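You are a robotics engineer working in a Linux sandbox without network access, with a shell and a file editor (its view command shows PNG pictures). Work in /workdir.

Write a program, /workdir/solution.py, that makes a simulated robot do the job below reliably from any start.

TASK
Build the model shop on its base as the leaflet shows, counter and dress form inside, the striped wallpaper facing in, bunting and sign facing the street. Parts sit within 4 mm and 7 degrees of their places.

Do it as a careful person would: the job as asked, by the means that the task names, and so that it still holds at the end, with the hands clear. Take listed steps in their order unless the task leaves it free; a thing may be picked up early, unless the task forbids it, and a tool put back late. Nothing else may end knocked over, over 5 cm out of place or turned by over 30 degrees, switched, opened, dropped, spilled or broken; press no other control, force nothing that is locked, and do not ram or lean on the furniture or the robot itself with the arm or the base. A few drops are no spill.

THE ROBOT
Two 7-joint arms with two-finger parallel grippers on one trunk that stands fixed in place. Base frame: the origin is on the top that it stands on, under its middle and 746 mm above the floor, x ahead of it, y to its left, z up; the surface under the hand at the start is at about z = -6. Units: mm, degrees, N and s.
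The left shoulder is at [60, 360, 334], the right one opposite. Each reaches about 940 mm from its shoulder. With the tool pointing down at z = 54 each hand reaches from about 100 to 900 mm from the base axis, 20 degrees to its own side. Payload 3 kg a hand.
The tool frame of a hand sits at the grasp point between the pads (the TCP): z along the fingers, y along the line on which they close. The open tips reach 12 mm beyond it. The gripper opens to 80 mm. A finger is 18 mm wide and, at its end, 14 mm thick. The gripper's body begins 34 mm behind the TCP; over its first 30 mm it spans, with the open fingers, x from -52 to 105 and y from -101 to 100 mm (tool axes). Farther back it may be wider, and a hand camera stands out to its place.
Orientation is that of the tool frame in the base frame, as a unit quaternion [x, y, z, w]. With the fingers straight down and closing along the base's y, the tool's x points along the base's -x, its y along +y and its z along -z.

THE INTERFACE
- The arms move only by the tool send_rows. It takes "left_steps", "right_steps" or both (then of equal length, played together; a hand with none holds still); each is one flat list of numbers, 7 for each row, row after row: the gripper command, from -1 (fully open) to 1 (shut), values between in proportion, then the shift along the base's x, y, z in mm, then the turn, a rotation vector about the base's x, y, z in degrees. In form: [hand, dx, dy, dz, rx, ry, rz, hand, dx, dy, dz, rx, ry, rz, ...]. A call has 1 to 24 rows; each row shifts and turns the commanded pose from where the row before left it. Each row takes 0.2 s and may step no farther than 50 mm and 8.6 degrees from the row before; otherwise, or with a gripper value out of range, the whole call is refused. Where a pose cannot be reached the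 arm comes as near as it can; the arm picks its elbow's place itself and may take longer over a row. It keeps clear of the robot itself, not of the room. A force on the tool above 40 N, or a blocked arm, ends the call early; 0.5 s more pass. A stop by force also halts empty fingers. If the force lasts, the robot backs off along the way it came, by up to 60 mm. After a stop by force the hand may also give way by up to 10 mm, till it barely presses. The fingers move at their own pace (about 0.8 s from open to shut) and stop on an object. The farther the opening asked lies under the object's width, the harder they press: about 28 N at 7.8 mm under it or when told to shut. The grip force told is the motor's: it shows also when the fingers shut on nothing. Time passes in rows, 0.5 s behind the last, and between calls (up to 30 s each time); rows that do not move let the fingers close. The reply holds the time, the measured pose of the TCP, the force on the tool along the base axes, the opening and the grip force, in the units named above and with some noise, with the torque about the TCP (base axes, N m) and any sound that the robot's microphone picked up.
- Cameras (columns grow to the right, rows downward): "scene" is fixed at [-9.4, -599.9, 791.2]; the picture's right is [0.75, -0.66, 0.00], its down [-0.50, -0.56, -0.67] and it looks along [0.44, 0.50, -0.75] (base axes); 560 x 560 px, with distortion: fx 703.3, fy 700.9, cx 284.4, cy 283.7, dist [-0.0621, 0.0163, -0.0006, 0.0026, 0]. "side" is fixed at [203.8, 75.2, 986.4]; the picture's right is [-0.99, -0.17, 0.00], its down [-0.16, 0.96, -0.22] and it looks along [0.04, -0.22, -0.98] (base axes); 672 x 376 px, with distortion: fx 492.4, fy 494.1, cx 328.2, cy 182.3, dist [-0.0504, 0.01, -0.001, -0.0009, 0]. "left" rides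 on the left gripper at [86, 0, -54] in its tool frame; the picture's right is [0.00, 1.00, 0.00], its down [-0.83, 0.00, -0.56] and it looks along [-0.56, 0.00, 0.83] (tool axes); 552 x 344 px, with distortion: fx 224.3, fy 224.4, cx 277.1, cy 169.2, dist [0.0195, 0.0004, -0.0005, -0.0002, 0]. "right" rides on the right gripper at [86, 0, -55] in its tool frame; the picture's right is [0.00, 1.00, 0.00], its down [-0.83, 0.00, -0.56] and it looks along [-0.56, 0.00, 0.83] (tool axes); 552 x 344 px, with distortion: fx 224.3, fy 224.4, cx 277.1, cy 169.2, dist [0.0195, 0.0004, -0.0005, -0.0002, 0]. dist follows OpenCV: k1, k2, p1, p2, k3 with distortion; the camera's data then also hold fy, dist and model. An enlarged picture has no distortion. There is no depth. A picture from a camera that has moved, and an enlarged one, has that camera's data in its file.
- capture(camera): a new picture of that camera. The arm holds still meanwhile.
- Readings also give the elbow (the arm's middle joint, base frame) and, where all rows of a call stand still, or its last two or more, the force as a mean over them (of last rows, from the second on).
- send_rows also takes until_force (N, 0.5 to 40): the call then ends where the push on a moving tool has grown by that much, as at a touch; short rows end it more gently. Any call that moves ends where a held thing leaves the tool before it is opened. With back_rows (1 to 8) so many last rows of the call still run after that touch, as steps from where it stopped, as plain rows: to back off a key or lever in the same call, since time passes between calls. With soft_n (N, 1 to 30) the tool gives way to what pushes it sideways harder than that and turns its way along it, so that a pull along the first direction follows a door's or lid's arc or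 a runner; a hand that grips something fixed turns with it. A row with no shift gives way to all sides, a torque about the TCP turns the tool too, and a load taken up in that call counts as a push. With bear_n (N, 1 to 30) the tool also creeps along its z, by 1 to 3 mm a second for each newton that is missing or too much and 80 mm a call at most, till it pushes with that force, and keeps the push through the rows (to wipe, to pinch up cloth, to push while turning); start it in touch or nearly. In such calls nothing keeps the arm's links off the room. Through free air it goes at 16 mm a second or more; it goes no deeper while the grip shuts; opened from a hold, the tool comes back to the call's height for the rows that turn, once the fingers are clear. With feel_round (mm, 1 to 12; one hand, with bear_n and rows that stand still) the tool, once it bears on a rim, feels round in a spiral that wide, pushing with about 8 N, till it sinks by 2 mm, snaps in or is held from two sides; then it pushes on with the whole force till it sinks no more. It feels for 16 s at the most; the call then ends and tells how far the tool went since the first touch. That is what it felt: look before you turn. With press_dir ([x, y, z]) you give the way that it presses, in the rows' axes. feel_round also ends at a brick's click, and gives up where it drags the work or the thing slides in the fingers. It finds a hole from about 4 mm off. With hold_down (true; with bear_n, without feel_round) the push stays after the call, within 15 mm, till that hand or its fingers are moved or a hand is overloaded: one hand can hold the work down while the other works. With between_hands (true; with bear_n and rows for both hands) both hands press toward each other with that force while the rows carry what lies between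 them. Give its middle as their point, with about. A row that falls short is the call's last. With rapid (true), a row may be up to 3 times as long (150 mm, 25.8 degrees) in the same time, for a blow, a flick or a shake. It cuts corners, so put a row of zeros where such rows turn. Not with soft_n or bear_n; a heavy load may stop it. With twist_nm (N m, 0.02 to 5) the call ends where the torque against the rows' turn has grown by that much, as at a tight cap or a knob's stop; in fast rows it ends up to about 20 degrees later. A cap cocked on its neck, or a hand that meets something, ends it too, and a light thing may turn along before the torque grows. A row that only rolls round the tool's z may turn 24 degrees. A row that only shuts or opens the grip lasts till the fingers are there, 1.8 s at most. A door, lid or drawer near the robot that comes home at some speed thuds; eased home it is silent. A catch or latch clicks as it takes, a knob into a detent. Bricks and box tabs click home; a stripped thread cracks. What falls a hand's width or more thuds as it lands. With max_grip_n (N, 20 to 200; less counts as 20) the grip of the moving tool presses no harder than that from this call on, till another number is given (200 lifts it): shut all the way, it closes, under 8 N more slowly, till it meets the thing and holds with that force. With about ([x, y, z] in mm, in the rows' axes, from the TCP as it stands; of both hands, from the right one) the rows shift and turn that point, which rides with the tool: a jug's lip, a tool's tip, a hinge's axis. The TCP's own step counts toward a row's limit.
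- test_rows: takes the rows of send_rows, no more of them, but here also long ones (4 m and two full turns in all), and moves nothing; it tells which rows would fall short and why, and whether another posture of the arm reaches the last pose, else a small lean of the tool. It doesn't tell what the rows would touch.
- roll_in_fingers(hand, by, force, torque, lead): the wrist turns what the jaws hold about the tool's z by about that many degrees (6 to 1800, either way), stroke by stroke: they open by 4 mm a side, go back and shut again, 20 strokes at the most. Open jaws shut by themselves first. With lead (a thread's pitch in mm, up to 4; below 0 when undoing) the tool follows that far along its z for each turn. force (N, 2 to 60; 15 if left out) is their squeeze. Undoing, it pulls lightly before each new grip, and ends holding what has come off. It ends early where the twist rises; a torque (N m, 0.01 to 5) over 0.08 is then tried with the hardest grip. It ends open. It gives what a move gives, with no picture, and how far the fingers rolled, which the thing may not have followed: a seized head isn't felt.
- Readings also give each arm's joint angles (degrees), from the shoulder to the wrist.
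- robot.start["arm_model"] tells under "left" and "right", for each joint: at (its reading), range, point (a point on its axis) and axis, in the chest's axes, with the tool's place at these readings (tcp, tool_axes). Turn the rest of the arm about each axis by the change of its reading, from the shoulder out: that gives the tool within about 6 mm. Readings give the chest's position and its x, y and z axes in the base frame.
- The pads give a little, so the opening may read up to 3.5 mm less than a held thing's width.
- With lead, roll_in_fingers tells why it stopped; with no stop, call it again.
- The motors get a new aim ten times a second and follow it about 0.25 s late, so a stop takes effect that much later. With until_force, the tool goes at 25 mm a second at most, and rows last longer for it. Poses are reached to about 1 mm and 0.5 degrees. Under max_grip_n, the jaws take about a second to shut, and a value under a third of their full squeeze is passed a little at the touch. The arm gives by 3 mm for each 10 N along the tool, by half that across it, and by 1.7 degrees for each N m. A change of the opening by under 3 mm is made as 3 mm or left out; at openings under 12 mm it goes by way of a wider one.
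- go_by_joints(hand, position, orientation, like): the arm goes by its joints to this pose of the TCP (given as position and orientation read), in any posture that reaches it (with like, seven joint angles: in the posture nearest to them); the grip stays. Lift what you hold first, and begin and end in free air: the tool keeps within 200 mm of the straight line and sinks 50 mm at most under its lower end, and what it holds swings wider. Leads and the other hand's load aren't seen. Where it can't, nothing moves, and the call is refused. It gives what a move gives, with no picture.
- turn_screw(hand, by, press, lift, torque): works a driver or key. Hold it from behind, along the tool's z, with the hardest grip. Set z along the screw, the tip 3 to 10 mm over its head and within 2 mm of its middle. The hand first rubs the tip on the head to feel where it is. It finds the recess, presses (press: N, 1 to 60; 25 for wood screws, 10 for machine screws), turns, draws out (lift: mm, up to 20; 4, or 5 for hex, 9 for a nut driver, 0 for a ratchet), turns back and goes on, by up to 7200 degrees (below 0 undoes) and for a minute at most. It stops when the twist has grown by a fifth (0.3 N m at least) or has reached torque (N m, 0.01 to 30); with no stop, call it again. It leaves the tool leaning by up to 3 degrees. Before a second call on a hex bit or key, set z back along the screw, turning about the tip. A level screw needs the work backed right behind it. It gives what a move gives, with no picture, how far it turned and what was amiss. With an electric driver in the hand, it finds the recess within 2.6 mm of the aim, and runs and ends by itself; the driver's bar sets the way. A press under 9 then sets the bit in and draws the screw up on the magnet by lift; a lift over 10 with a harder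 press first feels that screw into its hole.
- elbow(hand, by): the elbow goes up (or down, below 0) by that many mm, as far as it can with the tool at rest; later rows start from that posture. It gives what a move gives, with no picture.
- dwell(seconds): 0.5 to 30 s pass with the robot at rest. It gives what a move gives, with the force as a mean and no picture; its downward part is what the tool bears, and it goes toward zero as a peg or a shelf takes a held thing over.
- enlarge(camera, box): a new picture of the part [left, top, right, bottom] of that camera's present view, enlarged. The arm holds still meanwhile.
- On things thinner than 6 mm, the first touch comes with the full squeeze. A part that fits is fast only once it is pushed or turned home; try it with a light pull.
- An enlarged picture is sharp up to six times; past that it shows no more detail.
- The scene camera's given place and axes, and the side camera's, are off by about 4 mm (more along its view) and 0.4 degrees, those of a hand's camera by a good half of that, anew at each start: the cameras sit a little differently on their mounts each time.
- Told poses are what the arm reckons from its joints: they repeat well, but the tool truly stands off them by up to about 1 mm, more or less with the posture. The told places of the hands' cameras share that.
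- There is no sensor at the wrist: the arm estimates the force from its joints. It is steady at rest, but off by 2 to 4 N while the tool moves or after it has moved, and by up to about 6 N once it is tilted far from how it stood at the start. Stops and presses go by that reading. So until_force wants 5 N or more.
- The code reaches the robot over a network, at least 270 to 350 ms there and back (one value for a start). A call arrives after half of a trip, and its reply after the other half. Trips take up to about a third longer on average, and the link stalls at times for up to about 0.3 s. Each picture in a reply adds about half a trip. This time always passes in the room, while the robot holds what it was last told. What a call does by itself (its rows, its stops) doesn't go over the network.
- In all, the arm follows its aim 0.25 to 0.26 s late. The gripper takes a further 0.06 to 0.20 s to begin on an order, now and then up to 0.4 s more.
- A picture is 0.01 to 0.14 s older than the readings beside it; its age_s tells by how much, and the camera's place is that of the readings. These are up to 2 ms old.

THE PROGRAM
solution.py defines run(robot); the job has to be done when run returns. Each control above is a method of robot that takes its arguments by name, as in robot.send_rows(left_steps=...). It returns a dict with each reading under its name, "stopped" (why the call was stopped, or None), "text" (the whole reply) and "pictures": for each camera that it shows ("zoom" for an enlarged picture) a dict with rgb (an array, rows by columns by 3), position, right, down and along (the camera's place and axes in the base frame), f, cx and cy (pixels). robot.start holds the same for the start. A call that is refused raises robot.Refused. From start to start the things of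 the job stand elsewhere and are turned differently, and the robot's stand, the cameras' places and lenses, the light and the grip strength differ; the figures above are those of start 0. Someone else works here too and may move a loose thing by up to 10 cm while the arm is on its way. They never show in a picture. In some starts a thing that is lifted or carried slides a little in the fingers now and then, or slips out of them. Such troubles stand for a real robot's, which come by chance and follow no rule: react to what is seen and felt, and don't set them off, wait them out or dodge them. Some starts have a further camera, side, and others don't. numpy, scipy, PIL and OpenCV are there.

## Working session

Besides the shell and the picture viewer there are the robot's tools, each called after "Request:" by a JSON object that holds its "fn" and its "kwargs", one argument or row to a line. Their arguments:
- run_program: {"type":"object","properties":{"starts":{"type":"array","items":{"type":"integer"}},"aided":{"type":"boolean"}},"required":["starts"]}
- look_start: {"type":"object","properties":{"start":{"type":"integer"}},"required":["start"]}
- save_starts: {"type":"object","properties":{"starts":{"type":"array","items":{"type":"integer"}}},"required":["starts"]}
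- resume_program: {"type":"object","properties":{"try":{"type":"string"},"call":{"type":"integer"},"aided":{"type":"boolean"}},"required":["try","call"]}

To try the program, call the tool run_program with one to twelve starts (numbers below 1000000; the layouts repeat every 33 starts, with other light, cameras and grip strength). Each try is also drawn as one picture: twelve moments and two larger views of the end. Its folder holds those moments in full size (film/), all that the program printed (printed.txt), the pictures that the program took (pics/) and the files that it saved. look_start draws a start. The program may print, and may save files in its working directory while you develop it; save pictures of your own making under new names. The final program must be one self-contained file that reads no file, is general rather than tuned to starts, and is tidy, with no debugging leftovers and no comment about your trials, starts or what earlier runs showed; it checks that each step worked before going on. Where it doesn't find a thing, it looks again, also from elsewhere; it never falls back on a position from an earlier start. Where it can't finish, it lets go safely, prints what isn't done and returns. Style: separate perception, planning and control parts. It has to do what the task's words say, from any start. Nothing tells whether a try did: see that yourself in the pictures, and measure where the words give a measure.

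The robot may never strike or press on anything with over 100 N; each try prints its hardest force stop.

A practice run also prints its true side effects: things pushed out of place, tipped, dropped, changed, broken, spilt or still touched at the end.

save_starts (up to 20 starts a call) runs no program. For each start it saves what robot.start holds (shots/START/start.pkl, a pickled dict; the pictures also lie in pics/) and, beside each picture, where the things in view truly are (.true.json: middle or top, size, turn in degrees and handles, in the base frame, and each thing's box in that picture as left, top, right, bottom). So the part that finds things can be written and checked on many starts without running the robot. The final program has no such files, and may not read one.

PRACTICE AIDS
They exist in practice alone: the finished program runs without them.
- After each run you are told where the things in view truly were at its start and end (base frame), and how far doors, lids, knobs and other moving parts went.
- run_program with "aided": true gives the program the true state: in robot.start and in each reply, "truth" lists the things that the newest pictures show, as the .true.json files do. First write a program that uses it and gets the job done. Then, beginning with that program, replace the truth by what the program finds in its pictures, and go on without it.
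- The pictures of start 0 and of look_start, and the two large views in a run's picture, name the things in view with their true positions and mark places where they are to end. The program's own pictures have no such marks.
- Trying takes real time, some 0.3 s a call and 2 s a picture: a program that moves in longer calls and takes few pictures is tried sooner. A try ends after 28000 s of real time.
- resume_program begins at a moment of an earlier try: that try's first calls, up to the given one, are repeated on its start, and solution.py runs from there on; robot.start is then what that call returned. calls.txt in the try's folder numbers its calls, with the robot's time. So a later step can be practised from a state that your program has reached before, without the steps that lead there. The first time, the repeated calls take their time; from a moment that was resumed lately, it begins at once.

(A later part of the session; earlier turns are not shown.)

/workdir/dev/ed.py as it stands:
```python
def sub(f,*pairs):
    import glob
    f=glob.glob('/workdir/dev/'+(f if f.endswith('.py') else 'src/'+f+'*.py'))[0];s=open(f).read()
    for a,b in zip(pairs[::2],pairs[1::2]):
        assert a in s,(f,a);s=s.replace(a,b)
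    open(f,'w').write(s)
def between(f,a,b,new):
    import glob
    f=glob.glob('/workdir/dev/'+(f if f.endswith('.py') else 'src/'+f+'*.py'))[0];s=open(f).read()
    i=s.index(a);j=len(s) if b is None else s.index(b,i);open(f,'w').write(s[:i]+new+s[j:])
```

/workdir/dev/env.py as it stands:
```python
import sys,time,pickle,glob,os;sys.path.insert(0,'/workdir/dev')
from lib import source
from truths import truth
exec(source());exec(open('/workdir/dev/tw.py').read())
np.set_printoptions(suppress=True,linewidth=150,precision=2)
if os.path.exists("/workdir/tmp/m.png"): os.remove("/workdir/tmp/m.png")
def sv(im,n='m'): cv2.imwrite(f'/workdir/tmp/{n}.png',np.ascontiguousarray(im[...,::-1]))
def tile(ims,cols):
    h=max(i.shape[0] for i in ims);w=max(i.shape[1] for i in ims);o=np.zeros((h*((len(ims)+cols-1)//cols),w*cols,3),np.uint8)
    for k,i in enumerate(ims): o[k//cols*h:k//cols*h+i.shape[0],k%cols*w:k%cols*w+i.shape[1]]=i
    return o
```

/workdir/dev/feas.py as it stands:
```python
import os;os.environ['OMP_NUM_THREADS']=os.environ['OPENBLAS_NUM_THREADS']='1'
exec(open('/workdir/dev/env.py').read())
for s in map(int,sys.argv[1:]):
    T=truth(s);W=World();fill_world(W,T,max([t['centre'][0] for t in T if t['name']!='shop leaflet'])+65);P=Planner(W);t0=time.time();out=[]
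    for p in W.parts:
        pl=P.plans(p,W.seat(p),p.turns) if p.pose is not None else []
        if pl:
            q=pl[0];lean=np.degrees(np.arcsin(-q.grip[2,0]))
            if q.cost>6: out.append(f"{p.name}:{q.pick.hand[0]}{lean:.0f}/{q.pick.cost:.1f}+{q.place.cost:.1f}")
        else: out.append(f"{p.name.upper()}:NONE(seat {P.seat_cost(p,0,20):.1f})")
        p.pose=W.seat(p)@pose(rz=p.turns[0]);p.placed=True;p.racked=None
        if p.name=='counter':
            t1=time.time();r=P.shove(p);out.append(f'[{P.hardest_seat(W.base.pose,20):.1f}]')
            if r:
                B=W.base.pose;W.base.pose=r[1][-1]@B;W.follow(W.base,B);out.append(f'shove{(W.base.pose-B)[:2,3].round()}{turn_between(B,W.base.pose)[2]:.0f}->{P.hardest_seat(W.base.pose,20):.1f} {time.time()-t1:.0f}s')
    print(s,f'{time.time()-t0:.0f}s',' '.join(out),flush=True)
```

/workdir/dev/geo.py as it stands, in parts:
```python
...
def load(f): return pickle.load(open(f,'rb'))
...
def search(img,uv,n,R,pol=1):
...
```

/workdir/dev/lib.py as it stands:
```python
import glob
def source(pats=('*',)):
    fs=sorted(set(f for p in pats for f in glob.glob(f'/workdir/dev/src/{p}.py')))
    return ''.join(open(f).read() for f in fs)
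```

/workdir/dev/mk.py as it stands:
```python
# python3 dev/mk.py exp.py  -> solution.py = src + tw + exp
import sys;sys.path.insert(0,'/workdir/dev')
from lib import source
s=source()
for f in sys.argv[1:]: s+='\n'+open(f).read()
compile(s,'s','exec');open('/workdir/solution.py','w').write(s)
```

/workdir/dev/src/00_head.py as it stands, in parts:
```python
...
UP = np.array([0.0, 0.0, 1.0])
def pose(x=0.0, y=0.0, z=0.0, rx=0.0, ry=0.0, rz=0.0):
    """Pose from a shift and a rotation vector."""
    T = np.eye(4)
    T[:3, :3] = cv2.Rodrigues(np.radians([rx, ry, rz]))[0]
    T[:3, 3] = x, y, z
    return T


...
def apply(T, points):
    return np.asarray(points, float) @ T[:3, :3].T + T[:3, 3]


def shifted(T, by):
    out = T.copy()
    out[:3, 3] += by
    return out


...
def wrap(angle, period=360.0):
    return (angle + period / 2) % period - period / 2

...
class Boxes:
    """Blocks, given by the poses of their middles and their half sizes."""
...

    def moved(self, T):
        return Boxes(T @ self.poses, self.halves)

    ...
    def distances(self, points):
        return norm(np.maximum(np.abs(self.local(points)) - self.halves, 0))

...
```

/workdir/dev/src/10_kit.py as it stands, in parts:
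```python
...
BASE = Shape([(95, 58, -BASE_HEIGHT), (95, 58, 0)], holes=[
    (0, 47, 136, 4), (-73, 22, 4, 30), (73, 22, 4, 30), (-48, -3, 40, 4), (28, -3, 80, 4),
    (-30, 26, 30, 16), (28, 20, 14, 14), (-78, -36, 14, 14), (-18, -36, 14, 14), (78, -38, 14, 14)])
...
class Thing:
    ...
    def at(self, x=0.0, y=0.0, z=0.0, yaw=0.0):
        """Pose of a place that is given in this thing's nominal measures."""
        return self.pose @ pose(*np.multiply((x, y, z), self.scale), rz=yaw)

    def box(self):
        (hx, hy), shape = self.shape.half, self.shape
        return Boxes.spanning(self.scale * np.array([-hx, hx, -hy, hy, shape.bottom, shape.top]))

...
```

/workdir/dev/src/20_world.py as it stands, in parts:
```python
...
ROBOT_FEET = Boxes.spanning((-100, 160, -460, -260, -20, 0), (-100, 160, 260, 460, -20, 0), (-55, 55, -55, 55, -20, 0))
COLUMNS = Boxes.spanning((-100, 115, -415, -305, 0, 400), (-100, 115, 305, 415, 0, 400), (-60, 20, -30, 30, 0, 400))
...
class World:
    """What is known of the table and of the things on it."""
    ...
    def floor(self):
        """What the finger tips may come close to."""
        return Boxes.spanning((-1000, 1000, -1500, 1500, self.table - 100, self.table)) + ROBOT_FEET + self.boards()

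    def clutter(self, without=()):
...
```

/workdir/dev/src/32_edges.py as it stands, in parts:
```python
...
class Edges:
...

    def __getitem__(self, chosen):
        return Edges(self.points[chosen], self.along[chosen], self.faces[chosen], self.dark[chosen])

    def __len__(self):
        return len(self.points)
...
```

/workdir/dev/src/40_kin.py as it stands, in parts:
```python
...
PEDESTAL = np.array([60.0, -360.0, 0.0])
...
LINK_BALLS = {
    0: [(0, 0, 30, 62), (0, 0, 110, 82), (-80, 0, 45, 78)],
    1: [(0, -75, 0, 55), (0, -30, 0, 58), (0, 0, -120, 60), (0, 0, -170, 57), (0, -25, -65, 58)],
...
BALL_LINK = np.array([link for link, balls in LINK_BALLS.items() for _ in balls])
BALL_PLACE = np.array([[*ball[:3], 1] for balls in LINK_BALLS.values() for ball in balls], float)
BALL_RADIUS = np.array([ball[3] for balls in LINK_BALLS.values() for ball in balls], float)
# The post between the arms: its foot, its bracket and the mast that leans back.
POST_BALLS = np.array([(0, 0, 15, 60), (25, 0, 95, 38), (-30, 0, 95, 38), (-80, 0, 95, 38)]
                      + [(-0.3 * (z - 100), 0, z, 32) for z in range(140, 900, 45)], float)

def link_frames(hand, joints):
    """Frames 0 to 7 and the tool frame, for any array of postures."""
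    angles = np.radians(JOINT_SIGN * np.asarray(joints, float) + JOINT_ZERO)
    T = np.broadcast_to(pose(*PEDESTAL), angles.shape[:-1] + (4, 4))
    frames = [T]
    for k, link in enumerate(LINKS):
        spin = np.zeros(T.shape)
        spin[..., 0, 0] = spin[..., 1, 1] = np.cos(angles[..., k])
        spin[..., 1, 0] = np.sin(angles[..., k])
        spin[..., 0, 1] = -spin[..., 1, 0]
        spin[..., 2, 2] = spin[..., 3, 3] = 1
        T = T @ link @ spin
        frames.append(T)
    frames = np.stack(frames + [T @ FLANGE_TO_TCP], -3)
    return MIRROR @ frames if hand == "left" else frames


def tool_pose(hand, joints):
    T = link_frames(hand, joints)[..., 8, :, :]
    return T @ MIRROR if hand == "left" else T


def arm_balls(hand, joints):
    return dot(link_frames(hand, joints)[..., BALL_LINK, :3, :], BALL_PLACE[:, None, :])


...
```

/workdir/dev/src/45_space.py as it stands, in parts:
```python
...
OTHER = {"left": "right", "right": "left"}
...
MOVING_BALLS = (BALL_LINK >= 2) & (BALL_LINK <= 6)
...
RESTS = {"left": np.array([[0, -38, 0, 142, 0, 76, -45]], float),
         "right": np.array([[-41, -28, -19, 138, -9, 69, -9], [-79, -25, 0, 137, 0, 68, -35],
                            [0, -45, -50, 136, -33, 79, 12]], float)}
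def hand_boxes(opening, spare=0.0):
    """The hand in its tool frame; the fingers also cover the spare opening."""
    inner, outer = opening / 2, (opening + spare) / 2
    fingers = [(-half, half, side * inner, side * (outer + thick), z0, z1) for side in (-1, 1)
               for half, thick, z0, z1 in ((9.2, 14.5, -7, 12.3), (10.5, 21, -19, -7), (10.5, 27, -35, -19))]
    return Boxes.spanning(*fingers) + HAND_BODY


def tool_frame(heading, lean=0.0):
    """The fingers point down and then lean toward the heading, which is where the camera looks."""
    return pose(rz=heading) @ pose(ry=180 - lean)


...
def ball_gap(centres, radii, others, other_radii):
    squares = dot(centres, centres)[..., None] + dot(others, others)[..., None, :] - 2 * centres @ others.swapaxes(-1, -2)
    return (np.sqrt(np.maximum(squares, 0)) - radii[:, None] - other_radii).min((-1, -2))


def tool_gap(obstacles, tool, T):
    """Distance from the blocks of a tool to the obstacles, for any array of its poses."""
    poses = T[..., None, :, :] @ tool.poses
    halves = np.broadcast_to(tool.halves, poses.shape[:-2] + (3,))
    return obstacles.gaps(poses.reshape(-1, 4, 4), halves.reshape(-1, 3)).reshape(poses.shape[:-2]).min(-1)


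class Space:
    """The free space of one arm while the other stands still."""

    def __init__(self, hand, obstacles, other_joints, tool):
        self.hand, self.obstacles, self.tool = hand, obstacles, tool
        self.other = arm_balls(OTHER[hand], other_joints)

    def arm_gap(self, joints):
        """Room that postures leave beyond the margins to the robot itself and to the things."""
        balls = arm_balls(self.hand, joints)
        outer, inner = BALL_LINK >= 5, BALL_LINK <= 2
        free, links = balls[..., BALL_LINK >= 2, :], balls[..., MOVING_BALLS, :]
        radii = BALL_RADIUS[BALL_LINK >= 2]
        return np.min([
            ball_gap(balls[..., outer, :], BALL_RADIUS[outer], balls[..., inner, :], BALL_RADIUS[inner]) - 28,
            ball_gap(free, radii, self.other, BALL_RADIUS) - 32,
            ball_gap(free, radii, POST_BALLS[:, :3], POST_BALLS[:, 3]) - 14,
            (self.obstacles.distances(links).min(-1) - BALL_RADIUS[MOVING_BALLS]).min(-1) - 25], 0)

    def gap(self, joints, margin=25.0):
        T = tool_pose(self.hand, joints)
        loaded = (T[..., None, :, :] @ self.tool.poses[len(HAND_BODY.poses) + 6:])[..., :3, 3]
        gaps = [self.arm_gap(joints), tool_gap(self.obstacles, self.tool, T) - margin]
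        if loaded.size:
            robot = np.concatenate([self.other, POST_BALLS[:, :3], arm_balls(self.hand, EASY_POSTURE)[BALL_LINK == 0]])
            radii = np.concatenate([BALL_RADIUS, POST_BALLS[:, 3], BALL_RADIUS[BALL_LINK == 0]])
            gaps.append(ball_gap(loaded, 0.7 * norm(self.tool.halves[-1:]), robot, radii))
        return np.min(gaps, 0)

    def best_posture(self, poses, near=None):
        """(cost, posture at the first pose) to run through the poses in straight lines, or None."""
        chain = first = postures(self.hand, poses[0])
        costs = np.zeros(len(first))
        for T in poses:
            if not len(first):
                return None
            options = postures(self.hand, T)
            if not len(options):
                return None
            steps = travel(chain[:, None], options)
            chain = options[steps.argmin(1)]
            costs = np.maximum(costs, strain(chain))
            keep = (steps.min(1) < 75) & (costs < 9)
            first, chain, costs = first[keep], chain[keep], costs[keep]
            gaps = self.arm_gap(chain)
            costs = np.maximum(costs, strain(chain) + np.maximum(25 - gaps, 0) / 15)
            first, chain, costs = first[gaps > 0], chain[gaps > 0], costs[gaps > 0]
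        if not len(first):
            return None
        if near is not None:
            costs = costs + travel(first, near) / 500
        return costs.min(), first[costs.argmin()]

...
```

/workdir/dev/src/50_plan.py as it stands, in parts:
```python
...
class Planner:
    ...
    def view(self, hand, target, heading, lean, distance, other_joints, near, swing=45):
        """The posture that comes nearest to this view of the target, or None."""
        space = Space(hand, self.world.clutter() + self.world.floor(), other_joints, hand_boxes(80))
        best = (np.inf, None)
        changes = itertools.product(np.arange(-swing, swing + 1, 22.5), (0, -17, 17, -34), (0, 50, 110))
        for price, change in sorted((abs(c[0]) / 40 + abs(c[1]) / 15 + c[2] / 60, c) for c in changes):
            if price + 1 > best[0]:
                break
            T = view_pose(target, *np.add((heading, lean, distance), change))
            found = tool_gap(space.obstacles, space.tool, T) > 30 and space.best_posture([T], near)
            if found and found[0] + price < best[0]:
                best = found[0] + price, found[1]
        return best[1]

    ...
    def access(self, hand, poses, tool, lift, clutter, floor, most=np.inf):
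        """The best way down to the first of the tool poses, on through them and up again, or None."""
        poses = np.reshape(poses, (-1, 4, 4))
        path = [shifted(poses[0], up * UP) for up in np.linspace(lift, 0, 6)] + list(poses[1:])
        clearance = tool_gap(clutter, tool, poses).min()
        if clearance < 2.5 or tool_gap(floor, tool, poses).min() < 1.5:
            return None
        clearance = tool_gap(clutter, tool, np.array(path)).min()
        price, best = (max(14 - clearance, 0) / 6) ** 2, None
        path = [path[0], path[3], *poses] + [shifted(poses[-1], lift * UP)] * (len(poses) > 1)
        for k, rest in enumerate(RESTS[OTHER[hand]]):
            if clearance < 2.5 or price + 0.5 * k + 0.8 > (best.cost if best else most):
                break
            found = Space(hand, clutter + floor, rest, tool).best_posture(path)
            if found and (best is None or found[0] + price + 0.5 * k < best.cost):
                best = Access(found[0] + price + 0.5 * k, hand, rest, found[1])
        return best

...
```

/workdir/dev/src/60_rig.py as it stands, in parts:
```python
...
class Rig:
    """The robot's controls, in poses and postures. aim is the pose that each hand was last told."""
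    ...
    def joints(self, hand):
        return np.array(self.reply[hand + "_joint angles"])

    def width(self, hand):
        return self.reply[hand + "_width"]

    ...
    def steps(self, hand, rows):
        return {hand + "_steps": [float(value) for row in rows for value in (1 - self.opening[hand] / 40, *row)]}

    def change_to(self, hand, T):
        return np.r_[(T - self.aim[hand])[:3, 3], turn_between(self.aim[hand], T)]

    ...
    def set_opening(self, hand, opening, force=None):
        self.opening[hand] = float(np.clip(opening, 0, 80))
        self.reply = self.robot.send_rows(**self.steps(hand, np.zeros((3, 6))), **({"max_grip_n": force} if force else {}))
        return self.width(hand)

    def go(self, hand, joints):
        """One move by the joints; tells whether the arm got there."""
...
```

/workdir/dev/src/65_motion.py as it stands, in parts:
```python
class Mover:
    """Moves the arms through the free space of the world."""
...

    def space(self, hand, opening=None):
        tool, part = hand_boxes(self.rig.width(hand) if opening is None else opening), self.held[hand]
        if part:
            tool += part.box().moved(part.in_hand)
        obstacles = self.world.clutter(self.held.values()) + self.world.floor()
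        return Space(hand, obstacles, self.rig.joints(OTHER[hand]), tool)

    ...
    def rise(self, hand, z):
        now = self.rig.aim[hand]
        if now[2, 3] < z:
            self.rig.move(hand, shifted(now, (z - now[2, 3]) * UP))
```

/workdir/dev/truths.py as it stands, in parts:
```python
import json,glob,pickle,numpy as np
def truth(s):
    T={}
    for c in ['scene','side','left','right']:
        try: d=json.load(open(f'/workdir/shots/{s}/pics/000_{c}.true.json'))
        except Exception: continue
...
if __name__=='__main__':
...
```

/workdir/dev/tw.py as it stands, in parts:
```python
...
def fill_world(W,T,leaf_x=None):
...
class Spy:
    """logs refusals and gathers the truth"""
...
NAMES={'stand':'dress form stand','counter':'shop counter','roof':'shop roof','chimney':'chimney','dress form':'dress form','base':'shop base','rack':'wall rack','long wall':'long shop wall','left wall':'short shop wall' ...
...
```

Request:
{"fn": "run_program", "kwargs": {
  "starts": [0],
  "aided": true
}}

```text
start 0: the program ran to its end; ended at 71 s after 35 calls; force stops 0; side effects: none; picture: runs/019_start0/film.png
truly, at the start (base frame, mm): shop base middle [209.0, -181.0, 2.0], turned 176.0 degrees; shop counter middle [185.0, 16.0, 11.0], turned -26.0 degrees; dress form stand middle [351.0, -349.0, 17.0], turned -163.0 degrees; dress form middle [481.0, -227.0, 12.0], turned 15.0 degrees; long shop wall middle [480.0, 95.0, 42.0], turned -78.0 degrees; short shop wall middle [329.0, 113.0, 42.0], turned -78.0 degrees; short shop wall middle [395.0, 28.0, 42.0], turned -78.0 degrees; gate panel middle [377.0, 117.0, 42.0], turned -78.0 degrees; window panel middle [432.0, 85.0, 42.0], turned -78.0 degrees; shop roof middle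 [458.0, -117.0, 4.0], turned 14.0 degrees; shop sign middle [283.0, 93.0, 17.0], turned -78.0 degrees; chimney middle [400.0, -410.0, 12.0], turned 180.0 degrees; rose pot middle [320.0, -71.0, 10.0], turned -118.0 degrees; rose pot middle [369.0, -298.0, 10.0], turned -177.0 degrees; street lamp middle [301.0, 9.0, 45.0], turned -78.0 degrees; shop leaflet middle [692.0, -119.0, 122.0], turned -91.0 degrees
truly, at the end (base frame, mm): shop base middle [209.0, -181.0, 2.0], turned 176.0 degrees; shop counter middle [185.0, 16.0, 11.0], turned -26.0 degrees; dress form stand middle [351.0, -349.0, 17.0], turned -163.0 degrees; dress form middle [481.0, -227.0, 12.0], turned 15.0 degrees; long shop wall middle [480.0, 95.0, 42.0], turned -78.0 degrees; short shop wall middle [329.0, 113.0, 42.0], turned -78.0 degrees; short shop wall middle [395.0, 28.0, 42.0], turned -78.0 degrees; gate panel middle [377.0, 117.0, 42.0], turned -78.0 degrees; window panel middle [432.0, 85.0, 42.0], turned -78.0 degrees; shop roof middle [458.0, -117.0, 4.0], turned 14.0 degrees; shop sign middle [283.0, 93.0, 17.0], turned -78.0 degrees; chimney middle [400.0, -410.0, 12.0], turned 180.0 degrees; rose pot middle [320.0, -71.0, 10.0], turned -118.0 degrees; rose pot middle [369.0, -298.0, 10.0], turned -177.0 degrees; street lamp middle [301.0, 9.0, 45.0], turned -78.0 degrees; wall rack middle [385.0, 75.0, 2.0], turned -78.0 degrees
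left -20 left hand would fall short: row 12, 13, 14, 15, 16, 17, 18, 19, 20, 21 (row 12: the arm would meet the robot's body; short by 11.0 mm and 0.0 degrees; no clear posture reaches the last pose from here)
    1:130 2:134 3:122 4:110 5:98 6:86 7:74 8:62 9:50 10:38 11:26 12:14 13:2 14:-10 15:-22 16:-34 17:-46 18:-58 19:-70 20:-82 21:-93
left -110 left hand would fall short: row 16, 17, 18, 19, 20, 21 (row 16: the arm would meet the robot's body; short by 8.0 mm and 0.0 degrees; no clear posture reaches the last pose from here)
    1:130 2:134 3:138 4:142 5:141 6:129 7:117 8:105 9:93 10:81 11:69 12:57 13:45 14:33 15:21 16:9 17:-2 18:-14 19:-26 20:-38 21:-49
left 70 left hand would fall short: row 11, 12, 13, 14, 15, 16, 17, 18, 19, 20, 21 (row 11: the arm would meet the robot's body; short by 5.0 mm and 0.0 degrees; no clear posture reaches the last pose from here)
    1:127 2:128 3:116 4:104 5:92 6:80 7:68 8:57 9:45 10:33 11:21 12:10 13:-2 14:-13 15:-25 16:-36 17:-46 18:-57 19:-66 20:-73 21:-77
left 45 left hand would fall short: row 11, 12, 13, 14, 15, 16, 17, 18, 19, 20, 21 (row 11: the arm would meet the robot's body; short by 5.0 mm and 0.0 degrees; no clear posture reaches the last pose from here)
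    1:97 2:88 3:79 4:71 5:63 6:56 7:50 8:45 9:41 10:33 11:21 12:10 13:-2 14:-13 15:-25 16:-36 17:-46 18:-57 19:-66 20:-73 21:-77
right 30 right hand would fall short: row 11, 12, 13, 14, 15, 16, 17, 18, 19, 20, 21 (row 11: the arm would meet the robot's body; short by 5.0 mm and 0.0 degrees; no clear posture reaches the last pose from here)
    1:109 2:104 3:99 4:95 5:88 6:79 7:68 8:57 9:45 10:33 11:21 12:10 13:-2 14:-13 15:-25 16:-36 17:-46 18:-57 19:-66
right -60 right hand would fall short: row 12, 13, 14, 15, 16, 17, 18, 19, 20, 21 (row 12: the arm would meet the robot's body; short by 8.0 mm and 0.0 degrees; no clear posture reaches the last pose from here)
    1:109 2:104 3:99 4:95 5:88 6:79 7:70 8:61 9:50 10:38 11:26 12:14 13:2 14:-10 15:-22 16:-34 17:-46 18:-58 19:-70
right 210 right hand would fall short: row 16, 17, 18, 19, 20, 21 (row 16: the arm would meet the robot's body; short by 8.0 mm and 0.0 degrees; no clear posture reaches the last pose from here)
    1:90 2:85 3:81 4:76 5:71 6:62 7:37 8:19 9:3 10:-6 11:69 12:57 13:45 14:33 15:21 16:9 17:-2 18:-14 19:-26
```

```bash
cd /workdir && cat > dev/e_probe3.py <<'EOF'
import re
def run(robot):
    robot=Spy(robot);rig=Rig(robot);W=World();P=Planner(W);M=Mover(rig,W);fill_world(W,robot.start['truth'],560)
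    for k in OTHER: M.rise(k,380)
    M.go('right',RESTS['right'][1]);h='left';rig.set_opening(h,34);rng=np.random.default_rng(0);out=[];texts=set()
    for heading in range(-180,180,45):
        S=shifted(tool_frame(heading),(330,-60,260));r=M.space(h).best_posture([S]);M.go(h,r[1])
        for k in range(45):
            c,ang=(PEDESTAL,rng.uniform(0,110)) if k%3 else (np.zeros(3),rng.uniform(-50,60))
            d=np.array([np.cos(np.radians(ang)),np.sin(np.radians(ang)),0]);hd=heading+rng.uniform(-22,22)
            lean=rng.uniform(0,55)*-np.sign(np.cos(np.radians(hd-ang)));z=rng.choice([22,22,22,22,70,120,170,230])
            A=shifted(tool_frame(hd,lean),c+250*d+z*UP)
            rows=[rig.change_to(h,A)]+[np.r_[-d*10,0,0,0]]*20
            t=robot.test_rows(**rig.steps(h,rows))['text'];texts.add(re.sub(r'[-\d., ]+',' ',t))
            m=re.search(r"\(row (\d+): (.*?); short by ([\d.]+) mm",t)
            if m and int(m[1])>1 and 'body' in m[2]: out.append((c,ang,hd,lean,z,250-10*(int(m[1])-1)+float(m[3]),r[1],t))
    pickle.dump(out,open('probe.pkl','wb'))
    for t in texts: print(t)
EOF
python3 dev/mk.py dev/tw.py dev/e_probe3.py
```

```text
(no output)
```

Request:
{"fn": "run_program", "kwargs": {
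  "starts": [0],
  "aided": true
}}

```text
start 0: the program ran to its end; ended at 160 s after 375 calls; force stops 0; side effects: none; picture: runs/020_start0/film.png
truly, at the start (base frame, mm): shop base middle [209.0, -181.0, 2.0], turned 176.0 degrees; shop counter middle [185.0, 16.0, 11.0], turned -26.0 degrees; dress form stand middle [351.0, -349.0, 17.0], turned -163.0 degrees; dress form middle [481.0, -227.0, 12.0], turned 15.0 degrees; long shop wall middle [480.0, 95.0, 42.0], turned -78.0 degrees; short shop wall middle [329.0, 113.0, 42.0], turned -78.0 degrees; short shop wall middle [395.0, 28.0, 42.0], turned -78.0 degrees; gate panel middle [377.0, 117.0, 42.0], turned -78.0 degrees; window panel middle [432.0, 85.0, 42.0], turned -78.0 degrees; shop roof middle [458.0, -117.0, 4.0], turned 14.0 degrees; shop sign middle [283.0, 93.0, 17.0], turned -78.0 degrees; chimney middle [400.0, -410.0, 12.0], turned 180.0 degrees; rose pot middle [320.0, -71.0, 10.0], turned -118.0 degrees; rose pot middle [369.0, -298.0, 10.0], turned -177.0 degrees; street lamp middle [301.0, 9.0, 45.0], turned -78.0 degrees; shop leaflet middle [692.0, -119.0, 122.0], turned -91.0 degrees
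truly, at the end (base frame, mm): shop base middle [209.0, -181.0, 2.0], turned 176.0 degrees; shop counter middle [185.0, 16.0, 11.0], turned -26.0 degrees; dress form stand middle [351.0, -349.0, 17.0], turned -163.0 degrees; dress form middle [481.0, -227.0, 12.0], turned 15.0 degrees; long shop wall middle [480.0, 95.0, 42.0], turned -78.0 degrees; short shop wall middle [329.0, 113.0, 42.0], turned -78.0 degrees; short shop wall middle [395.0, 28.0, 42.0], turned -78.0 degrees; gate panel middle [377.0, 117.0, 42.0], turned -78.0 degrees; window panel middle [432.0, 85.0, 42.0], turned -78.0 degrees; shop roof middle [458.0, -117.0, 4.0], turned 14.0 degrees; shop sign middle [283.0, 93.0, 17.0], turned -78.0 degrees; chimney middle [400.0, -410.0, 12.0], turned 180.0 degrees; rose pot middle [320.0, -71.0, 10.0], turned -118.0 degrees; rose pot middle [369.0, -298.0, 10.0], turned -177.0 degrees; street lamp middle [301.0, 9.0, 45.0], turned -78.0 degrees; wall rack middle [385.0, 75.0, 2.0], turned -78.0 degrees
left hand would fall short: row (row : joint at its end ( is at the shoulder); short by mm and degrees; another posture of the arm reaches the last pose)
every row is in reach
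left hand would fall short: row (row : the arm would meet the other arm; short by mm and degrees; no clear posture reaches the last pose from here)
left hand would fall short: row (row : the arm is stretched; short by mm and degrees; no clear posture reaches the last pose from here)
left hand would fall short: row (row : the arm can't take that pose from this posture; short by mm and degrees; no clear posture reaches the last pose from here)
left hand would fall short: row (row : joint at its end ( is at the shoulder); short by mm and degrees; no clear posture reaches the last pose from here)
left hand would fall short: row (row : the arm would meet the other arm; short by mm and degrees; no clear posture reaches the last pose from here; it does with the tool turned by [ ] degrees about the base axes)
left hand would fall short: row (row : the arm would meet the robot's body; short by mm and degrees; no clear posture reaches the last pose from here)
left hand would fall short: row (row : the arm would meet the robot's body; short by mm and degrees; another posture of the arm reaches the last pose)
left hand would fall short: row (row : joint at its end ( is at the shoulder); short by mm and degrees; no clear posture reaches the last pose from here; it does with the tool turned by [ ] degrees about the base axes)
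left hand would fall short: row (row : the arm would meet the robot's body; short by mm and degrees; no clear posture reaches the last pose from here; it does with the tool turned by [ ] degrees about the base axes)
```

```bash
cd /workdir && cat > tmp/t5.py <<'EOF'
exec(open('/workdir/dev/env.py').read())
D=pickle.load(open('runs/020_start0/probe.pkl','rb'));print(len(D))
H=hand_boxes(34);rows=[]
for c,ang,hd,lean,z,r,q,t in D:
    if 'no clear' not in t and 'lean' not in t: continue
    d=np.array([np.cos(np.radians(ang)),np.sin(np.radians(ang)),0]);T=shifted(tool_frame(hd,lean),c+r*d+z*UP)
    zs=np.arange(0,400,5.);dist=H.moved(T).distances(c+zs[:,None]*UP);i,j=np.unravel_index(dist.argmin(),dist.shape)
    b=apply(T,BALL_PLACE[BALL_LINK==8,:3]);R=BALL_RADIUS[BALL_LINK==8]
    g=ball_gap(b,R,arm_balls('right',RESTS['right'][1]),BALL_RADIUS) if c.any() else ball_gap(b,R,POST_BALLS[:,:3],POST_BALLS[:,3])
    rows.append((int(c.any()),z,round(wrap(hd-ang)),round(ang),round(lean),round(r),'near',round(dist.min()),'z',int(zs[i]),'box',j,'g',round(g)))
for r in sorted(rows,key=lambda r:(r[0],r[9]))[::2]: print(*r)
EOF
python3 tmp/t5.py
```

```text
177
0 22 -136 -36 36 78 near 47 z 15 box 0 g 3
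0 22 136 40 46 77 near 46 z 20 box 3 g 8
0 22 -148 27 54 71 near 45 z 20 box 0 g 3
0 22 39 -3 -54 76 near 47 z 20 box 3 g -7
0 22 145 -26 44 72 near 45 z 20 box 3 g 4
0 22 120 -19 1 108 near 34 z 55 box 6 g -11
0 22 -52 -31 -20 84 near 44 z 60 box 6 g -18
0 22 -110 8 43 91 near 39 z 60 box 6 g -1
0 22 64 -18 -47 84 near 47 z 60 box 6 g 2
0 22 122 -46 5 92 near 31 z 60 box 6 g -6
0 22 116 -10 26 90 near 35 z 60 box 6 g 0
0 22 -100 7 2 134 near 30 z 70 box 7 g -23
0 70 68 -2 -47 69 near 34 z 70 box 3 g -6
0 22 90 32 -5 134 near 32 z 70 box 7 g -22
0 22 -171 45 16 74 near 36 z 80 box 9 g -19
0 22 157 15 22 69 near 34 z 85 box 9 g -24
0 22 31 -48 -9 89 near 29 z 90 box 11 g -15
0 22 0 -32 -1 140 near 32 z 95 box 11 g -22
0 22 -18 34 -7 121 near 25 z 105 box 11 g -15
0 70 109 52 46 67 near 32 z 110 box 6 g -20
0 22 36 -23 -25 73 near 26 z 110 box 11 g -17
0 70 104 -11 28 79 near 16 z 110 box 6 g -12
0 22 -33 -8 -37 70 near 23 z 115 box 11 g -30
0 22 22 40 -12 107 near 24 z 115 box 11 g -38
0 22 -9 2 -40 61 near 18 z 120 box 11 g -35
0 22 -128 -3 7 89 near 33 z 125 box 8 g -13
0 22 -18 5 -51 65 near 39 z 125 box 11 g -20
0 22 35 25 -32 73 near 25 z 135 box 11 g -33
0 120 -109 -31 3 72 near 5 z 155 box 6 g -9
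0 120 -74 34 -18 69 near 10 z 160 box 6 g -1
0 70 -28 -11 -37 55 near 9 z 165 box 11 g -12
0 120 84 6 -13 104 near 2 z 170 box 7 g -1
0 120 -18 2 -5 99 near 13 z 185 box 11 g -3
0 170 -100 25 42 75 near 20 z 210 box 6 g -2
1 22 143 74 39 122 near 93 z 20 box 3 g 28
1 22 -179 55 50 104 near 90 z 20 box 0 g 28
1 22 -152 63 37 124 near 98 z 20 box 0 g 29
1 22 118 64 45 164 near 99 z 60 box 6 g 35
1 22 139 83 32 130 near 99 z 60 box 6 g 28
1 22 -135 78 8 160 near 98 z 60 box 6 g 22
1 22 -61 57 -43 163 near 99 z 60 box 6 g 35
1 22 58 15 -29 168 near 99 z 60 box 6 g 31
1 22 133 7 8 159 near 94 z 60 box 6 g 19
1 22 102 80 51 188 near 102 z 65 box 7 g 38
1 22 -77 80 -54 185 near 101 z 65 box 7 g 38
1 70 160 42 54 126 near 104 z 70 box 3 g 41
1 22 110 88 15 194 near 99 z 70 box 7 g 30
1 22 109 62 23 191 near 99 z 70 box 7 g 31
1 22 -107 25 38 185 near 99 z 70 box 7 g 33
1 22 -87 57 -36 201 near 101 z 70 box 7 g 31
1 22 -64 25 -15 184 near 96 z 70 box 7 g 27
1 22 -87 47 -21 204 near 102 z 70 box 7 g 27
1 22 -86 73 -32 201 near 101 z 70 box 7 g 30
1 22 82 24 -33 199 near 101 z 70 box 7 g 33
1 22 74 54 -46 181 near 98 z 70 box 7 g 33
1 22 69 60 -33 181 near 98 z 70 box 7 g 32
1 22 102 41 17 200 near 100 z 70 box 7 g 29
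1 22 -167 54 10 150 near 104 z 75 box 9 g 22
1 22 -89 53 -17 205 near 103 z 75 box 7 g 24
1 22 -144 8 24 135 near 101 z 85 box 9 g 25
1 22 -160 44 31 131 near 106 z 90 box 9 g 29
1 22 44 62 -4 166 near 99 z 100 box 11 g 18
1 22 -26 101 -5 203 near 107 z 100 box 11 g 28
1 22 -6 94 -7 204 near 102 z 105 box 11 g 22
1 70 -107 3 49 179 near 100 z 110 box 6 g 26
1 70 -128 21 28 157 near 98 z 110 box 6 g 24
1 120 141 64 39 135 near 105 z 115 box 3 g 42
1 70 74 44 -45 182 near 99 z 115 box 7 g 25
1 120 177 47 54 119 near 104 z 120 box 3 g 30
1 70 168 90 4 154 near 103 z 120 box 9 g 21
1 70 -101 65 8 204 near 101 z 120 box 7 g 25
1 22 31 8 -18 171 near 95 z 120 box 11 g 15
1 22 -31 62 -42 142 near 100 z 120 box 11 g 15
1 22 153 45 2 156 near 102 z 125 box 8 g 23
1 22 14 14 -50 130 near 102 z 125 box 11 g 13
1 70 151 87 18 143 near 104 z 130 box 9 g 30
1 22 17 45 -24 176 near 102 z 130 box 11 g 18
1 22 -16 27 -29 166 near 101 z 135 box 11 g 15
1 22 11 75 -27 171 near 102 z 135 box 11 g 15
1 120 111 75 38 173 near 94 z 160 box 6 g 32
1 120 -66 39 -41 170 near 97 z 160 box 6 g 34
1 120 61 37 -32 160 near 89 z 160 box 6 g 29
1 70 -21 75 -37 128 near 78 z 165 box 11 g 6
1 120 -78 68 -21 186 near 88 z 170 box 7 g 28
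1 70 32 21 -42 131 near 88 z 170 box 11 g 18
1 70 5 57 -20 179 near 99 z 170 box 11 g 19
1 120 172 80 19 117 near 82 z 180 box 9 g 23
1 120 24 20 -32 127 near 69 z 235 box 11 g 5
```

```bash
cd /workdir && python3 - <<'EOF'
import sys;sys.path.insert(0,'dev')
from ed import *
sub('40','0: [(0, 0, 30, 62), (0, 0, 110, 82), (-80, 0, 45, 78)]','0: [(0, 0, 30, 58), (0, 0, 105, 60), (-80, 0, 45, 70)]')
between('40','# The post between','def link_frames','''# The mast between the arms, which leans back.
POST_BALLS = np.array([(-0.3 * (z - 100), 0, z, 32) for z in range(185, 900, 45)], float)
# The zones round the feet of the arms and of the mast, out of which the robot keeps its hands.
KEEP_OFF = np.array([(60, y, z, radius) for y in (-360, 360)
                     for z, radius in ((25, 95), (65, 103), (95, 103), (125, 103), (165, 90), (210, 78))]
                    + [(0, 0, z, radius) for z, radius in ((15, 50), (50, 42), (80, 40), (110, 40), (145, 32))], float)


''')
between('45','    def arm_gap','    def best_posture','''    def arm_gap(self, joints):
        """Room that postures leave beyond the margins to the robot itself and to the things."""
        balls = arm_balls(self.hand, joints)
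        outer, inner = BALL_LINK >= 5, (BALL_LINK == 1) | (BALL_LINK == 2)
        free, links = balls[..., BALL_LINK >= 2, :], balls[..., MOVING_BALLS, :]
        radii = BALL_RADIUS[BALL_LINK >= 2]
        return np.min([
            ball_gap(balls[..., outer, :], BALL_RADIUS[outer], balls[..., inner, :], BALL_RADIUS[inner]) - 22,
            ball_gap(free, radii, self.other[BALL_LINK > 0], BALL_RADIUS[BALL_LINK > 0]) - 24,
            ball_gap(free, radii, POST_BALLS[:, :3], POST_BALLS[:, 3]) - 12,
            3 * keep_off_gap(self.bare, tool_pose(self.hand, joints)),
            (self.obstacles.distances(links).min(-1) - BALL_RADIUS[MOVING_BALLS]).min(-1) - 25], 0)

    def gap(self, joints, margin=25.0):
        T = tool_pose(self.hand, joints)
        gaps = [self.arm_gap(joints), tool_gap(self.obstacles, self.bare, T) - margin]
        if self.load:
            robot = np.concatenate([self.other, POST_BALLS[:, :3]])
            radii = np.concatenate([BALL_RADIUS, POST_BALLS[:, 3]])
            gaps += [(self.load.distances(seen_from(T, robot))[..., 0] - radii).min(-1) - margin,
                     tool_gap(self.obstacles + COLUMNS, self.load, T) - margin]
        return np.min(gaps, 0)

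''')
sub('45','''    def __init__(self, hand, obstacles, other_joints, tool):
        self.hand, self.obstacles, self.tool = hand, obstacles, tool
''','''    def __init__(self, hand, obstacles, other_joints, bare, load=None):
        self.hand, self.obstacles, self.bare, self.load = hand, obstacles, bare, load
''','''"""The free space of one arm while the other stands still."""''','''"""The free space of one arm while the other stands still. bare and load are blocks in the tool frame."""''',
'class Space:','''def seen_from(T, points):
    return (points - T[..., None, :3, 3]) @ T[..., :3, :3]


def keep_off_gap(tool, T):
    return (tool.distances(seen_from(T, KEEP_OFF[:, :3])).min(-1) - KEEP_OFF[:, 3]).min(-1)


class Space:''','np.maximum(25 - gaps, 0) / 15','(np.maximum(25 - gaps, 0) / 15) ** 2')
sub('50','space.tool, T','space.bare, T')
between('50','        clearance = tool_gap(clutter, tool, poses)','        path = [path[0]','''        fingers, body = tool[:6], tool[6:]
        if keep_off_gap(tool, poses).min() < 0 or tool_gap(floor + clutter, tool, poses).min() < 1.2:
            return None
        clearance = min(tool_gap(clutter, body, np.array(path)).min(), 3 * tool_gap(clutter, fingers, np.array(path)).min())
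        price, best = (max(11 - clearance, 0) / 5) ** 2, None
''')
sub('00','    def moved(self','''    def __getitem__(self, chosen):
        return Boxes(self.poses[chosen], self.halves[chosen])

    def moved(self''')
between('65','    def space(','    def go(','''    def space(self, hand):
        part, obstacles = self.held[hand], self.world.clutter(self.held.values()) + self.world.floor()
        return Space(hand, obstacles, self.rig.joints(OTHER[hand]), hand_boxes(self.rig.width(hand)),
                     part and part.box().moved(part.in_hand))

''')
EOF
(python3 dev/feas.py $(seq 0 2 32) > tmp/f0.txt 2>&1 & python3 dev/feas.py $(seq 1 2 32) > tmp/f1.txt 2>&1; wait); sort -n tmp/f0.txt tmp/f1.txt
```

```text
0 6s [3.9]
1 10s counter:r-12/1.0+6.6 [20.0] right wall:r-12/2.5+8.0 GATE:NONE(seat 20.0) roof:r-40/0.6+3.6 chimney:r-40/2.1+0.9 LAMP:NONE(seat 20.0) LEFT POT:NONE(seat 20.0) MIDDLE POT:NONE(seat 20.0)
2 6s [5.6] middle pot:l30/2.2+7.3
3 7s COUNTER:NONE(seat 0.4) [5.8] middle pot:l30/0.4+3.9
4 8s [3.5]
5 14s [20.0] shove[100.   7.]-60->6.4 6s ROOF:NONE(seat 1.9) middle pot:l-52/4.5+0.8
6 6s [20.0] shove[20.  1.]-75->4.2 2s middle pot:r-52/2.0+0.4
7 7s [6.5] shove[0. 0.]30->4.6 3s MIDDLE POT:NONE(seat 4.6)
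8 11s [20.0] shove[33. 30.]-60->6.2 6s ROOF:NONE(seat 1.9) middle pot:r-52/0.6+0.6
9 8s counter:r-52/3.8+1.3 [5.8] middle pot:l30/0.5+3.9
10 11s STAND:NONE(seat 2.0) [6.4] RIGHT WALL:NONE(seat 4.3) roof:r-22/0.4+4.4 CHIMNEY:NONE(seat 2.8) middle pot:r-52/0.5+0.6
11 4s [5.2] middle pot:r40/0.4+2.4
12 11s [7.0] MIDDLE POT:NONE(seat 7.0)
13 5s [5.4] middle pot:l-40/1.0+2.1
14 6s STAND:NONE(seat 0.8) [8.5] shove[-2. 60.]-60->4.0 3s chimney:r-52/0.7+0.7 middle pot:r-52/1.6+0.6
15 4s STAND:NONE(seat 0.6) [4.2] middle pot:r-40/1.6+0.9
16 18s counter:r-52/0.5+2.5 [20.0] shove[79. 62.]30->8.3 9s left wall:l-40/1.4+5.0 left pot:r-52/0.4+1.4 middle pot:r-52/0.4+2.4
17 9s [20.0] shove[32. 76.]0->5.1 2s MIDDLE POT:NONE(seat 5.1)
18 14s stand:l0/8.9+0.6 [20.0] MIDDLE POT:NONE(seat 20.0)
19 9s STAND:NONE(seat 20.0) [20.0] right wall:r-22/2.5+4.6 window:l-30/0.9+3.9 ROOF:NONE(seat 4.4) lamp:r-30/2.1+5.6 LEFT POT:NONE(seat 20.0) MIDDLE POT:NONE(seat 20.0)
20 9s [6.4] shove[-1. 28.]15->5.0 3s left pot:l-52/2.1+0.7
21 5s [5.5] middle pot:l-40/1.0+2.1
22 10s [20.0] ROOF:NONE(seat 1.9) MIDDLE POT:NONE(seat 20.0)
23 10s [5.6] RIGHT WALL:NONE(seat 5.6)
24 8s counter:l30/3.8+0.6 [6.9] shove[40. 21.]-45->4.9 3s CHIMNEY:NONE(seat 0.6) middle pot:r-52/2.4+0.6
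25 11s [20.0] MIDDLE POT:NONE(seat 20.0)
26 9s [20.0] shove[14. 24.]-75->4.3 6s MIDDLE POT:NONE(seat 4.3)
27 6s [5.7] middle pot:l-40/1.0+3.0
28 14s STAND:NONE(seat 20.0) [20.0] RIGHT WALL:NONE(seat 20.0) WINDOW:NONE(seat 20.0) roof:r-30/1.5+4.1 CHIMNEY:NONE(seat 8.9) LAMP:NONE(seat 20.0)
29 9s [4.7] ROOF:NONE(seat 1.7)
30 6s [5.6] middle pot:l-40/1.2+2.3
31 8s [5.3] CHIMNEY:NONE(seat 0.5) middle pot:r-52/0.1+4.6
32 7s [6.3] LEFT POT:NONE(seat 1.6) middle pot:r-52/1.4+0.3
```

```bash
cd /workdir && cat > dev/plot.py <<'EOF'
def plot_world(W,title='',T=(),k=.55):
    im=np.full((int(680*k),int(960*k),3),255,np.uint8);px=lambda p:np.round(np.stack([(320-p[...,1])*k,(660-p[...,0])*k],-1)).astype(np.int32)
    def rect(B,c):
        for P,h in zip(B.poses,B.halves): cv2.polylines(im,[px(apply(P,h*[(1,1,0),(-1,1,0),(-1,-1,0),(1,-1,0)]))],True,c,1,cv2.LINE_AA)
    rect(ROBOT_FEET,(0,0,0))
    for c,r in (((60,-360),103),((60,360),103),((0,0),50)): cv2.circle(im,tuple(map(int,px(np.array(c)))),int(r*k),(255,0,0),1,cv2.LINE_AA)
    for t in T:
        if t['name'] not in NAMES.values(): rect(Boxes(pose(*t['centre'],rz=t['yaw'])[None],np.array([t['size']])/2),(150,150,150))
    for t in W.things.values():
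        if t.pose is None: continue
        rect(t.box().moved(t.pose),(0,0,255) if t is W.base else (0,130,0))
        if t not in (W.base,W.rack) and not t.racked: cv2.putText(im,t.name.split()[-1],tuple(map(int,px(t.pose[:3,3])+(5,-5))),0,.4,(0,0,0),1,cv2.LINE_AA)
    for x,y,l,w in BASE.holes: rect(Boxes(W.base.at(x,y)[None],np.array([(l/2,w/2,0)])),(0,0,255))
    cv2.putText(im,title,(4,16),0,.6,(200,0,0),2);cv2.rectangle(im,(0,0),(im.shape[1]-1,im.shape[0]-1),(0,0,0))
    return im
EOF
cat > tmp/t6.py <<'EOF'
exec(open('/workdir/dev/env.py').read());exec(open('dev/plot.py').read());ims=[]
for s in map(int,sys.argv[1:]):
    T=truth(s);W=World();fill_world(W,T,560);ims.append(plot_world(W,str(s),T))
sv(tile(ims,3))
EOF
python3 tmp/t6.py 1 19 28 18 22 25 10 23 16 5 29 14
```

```text
(no output)
```

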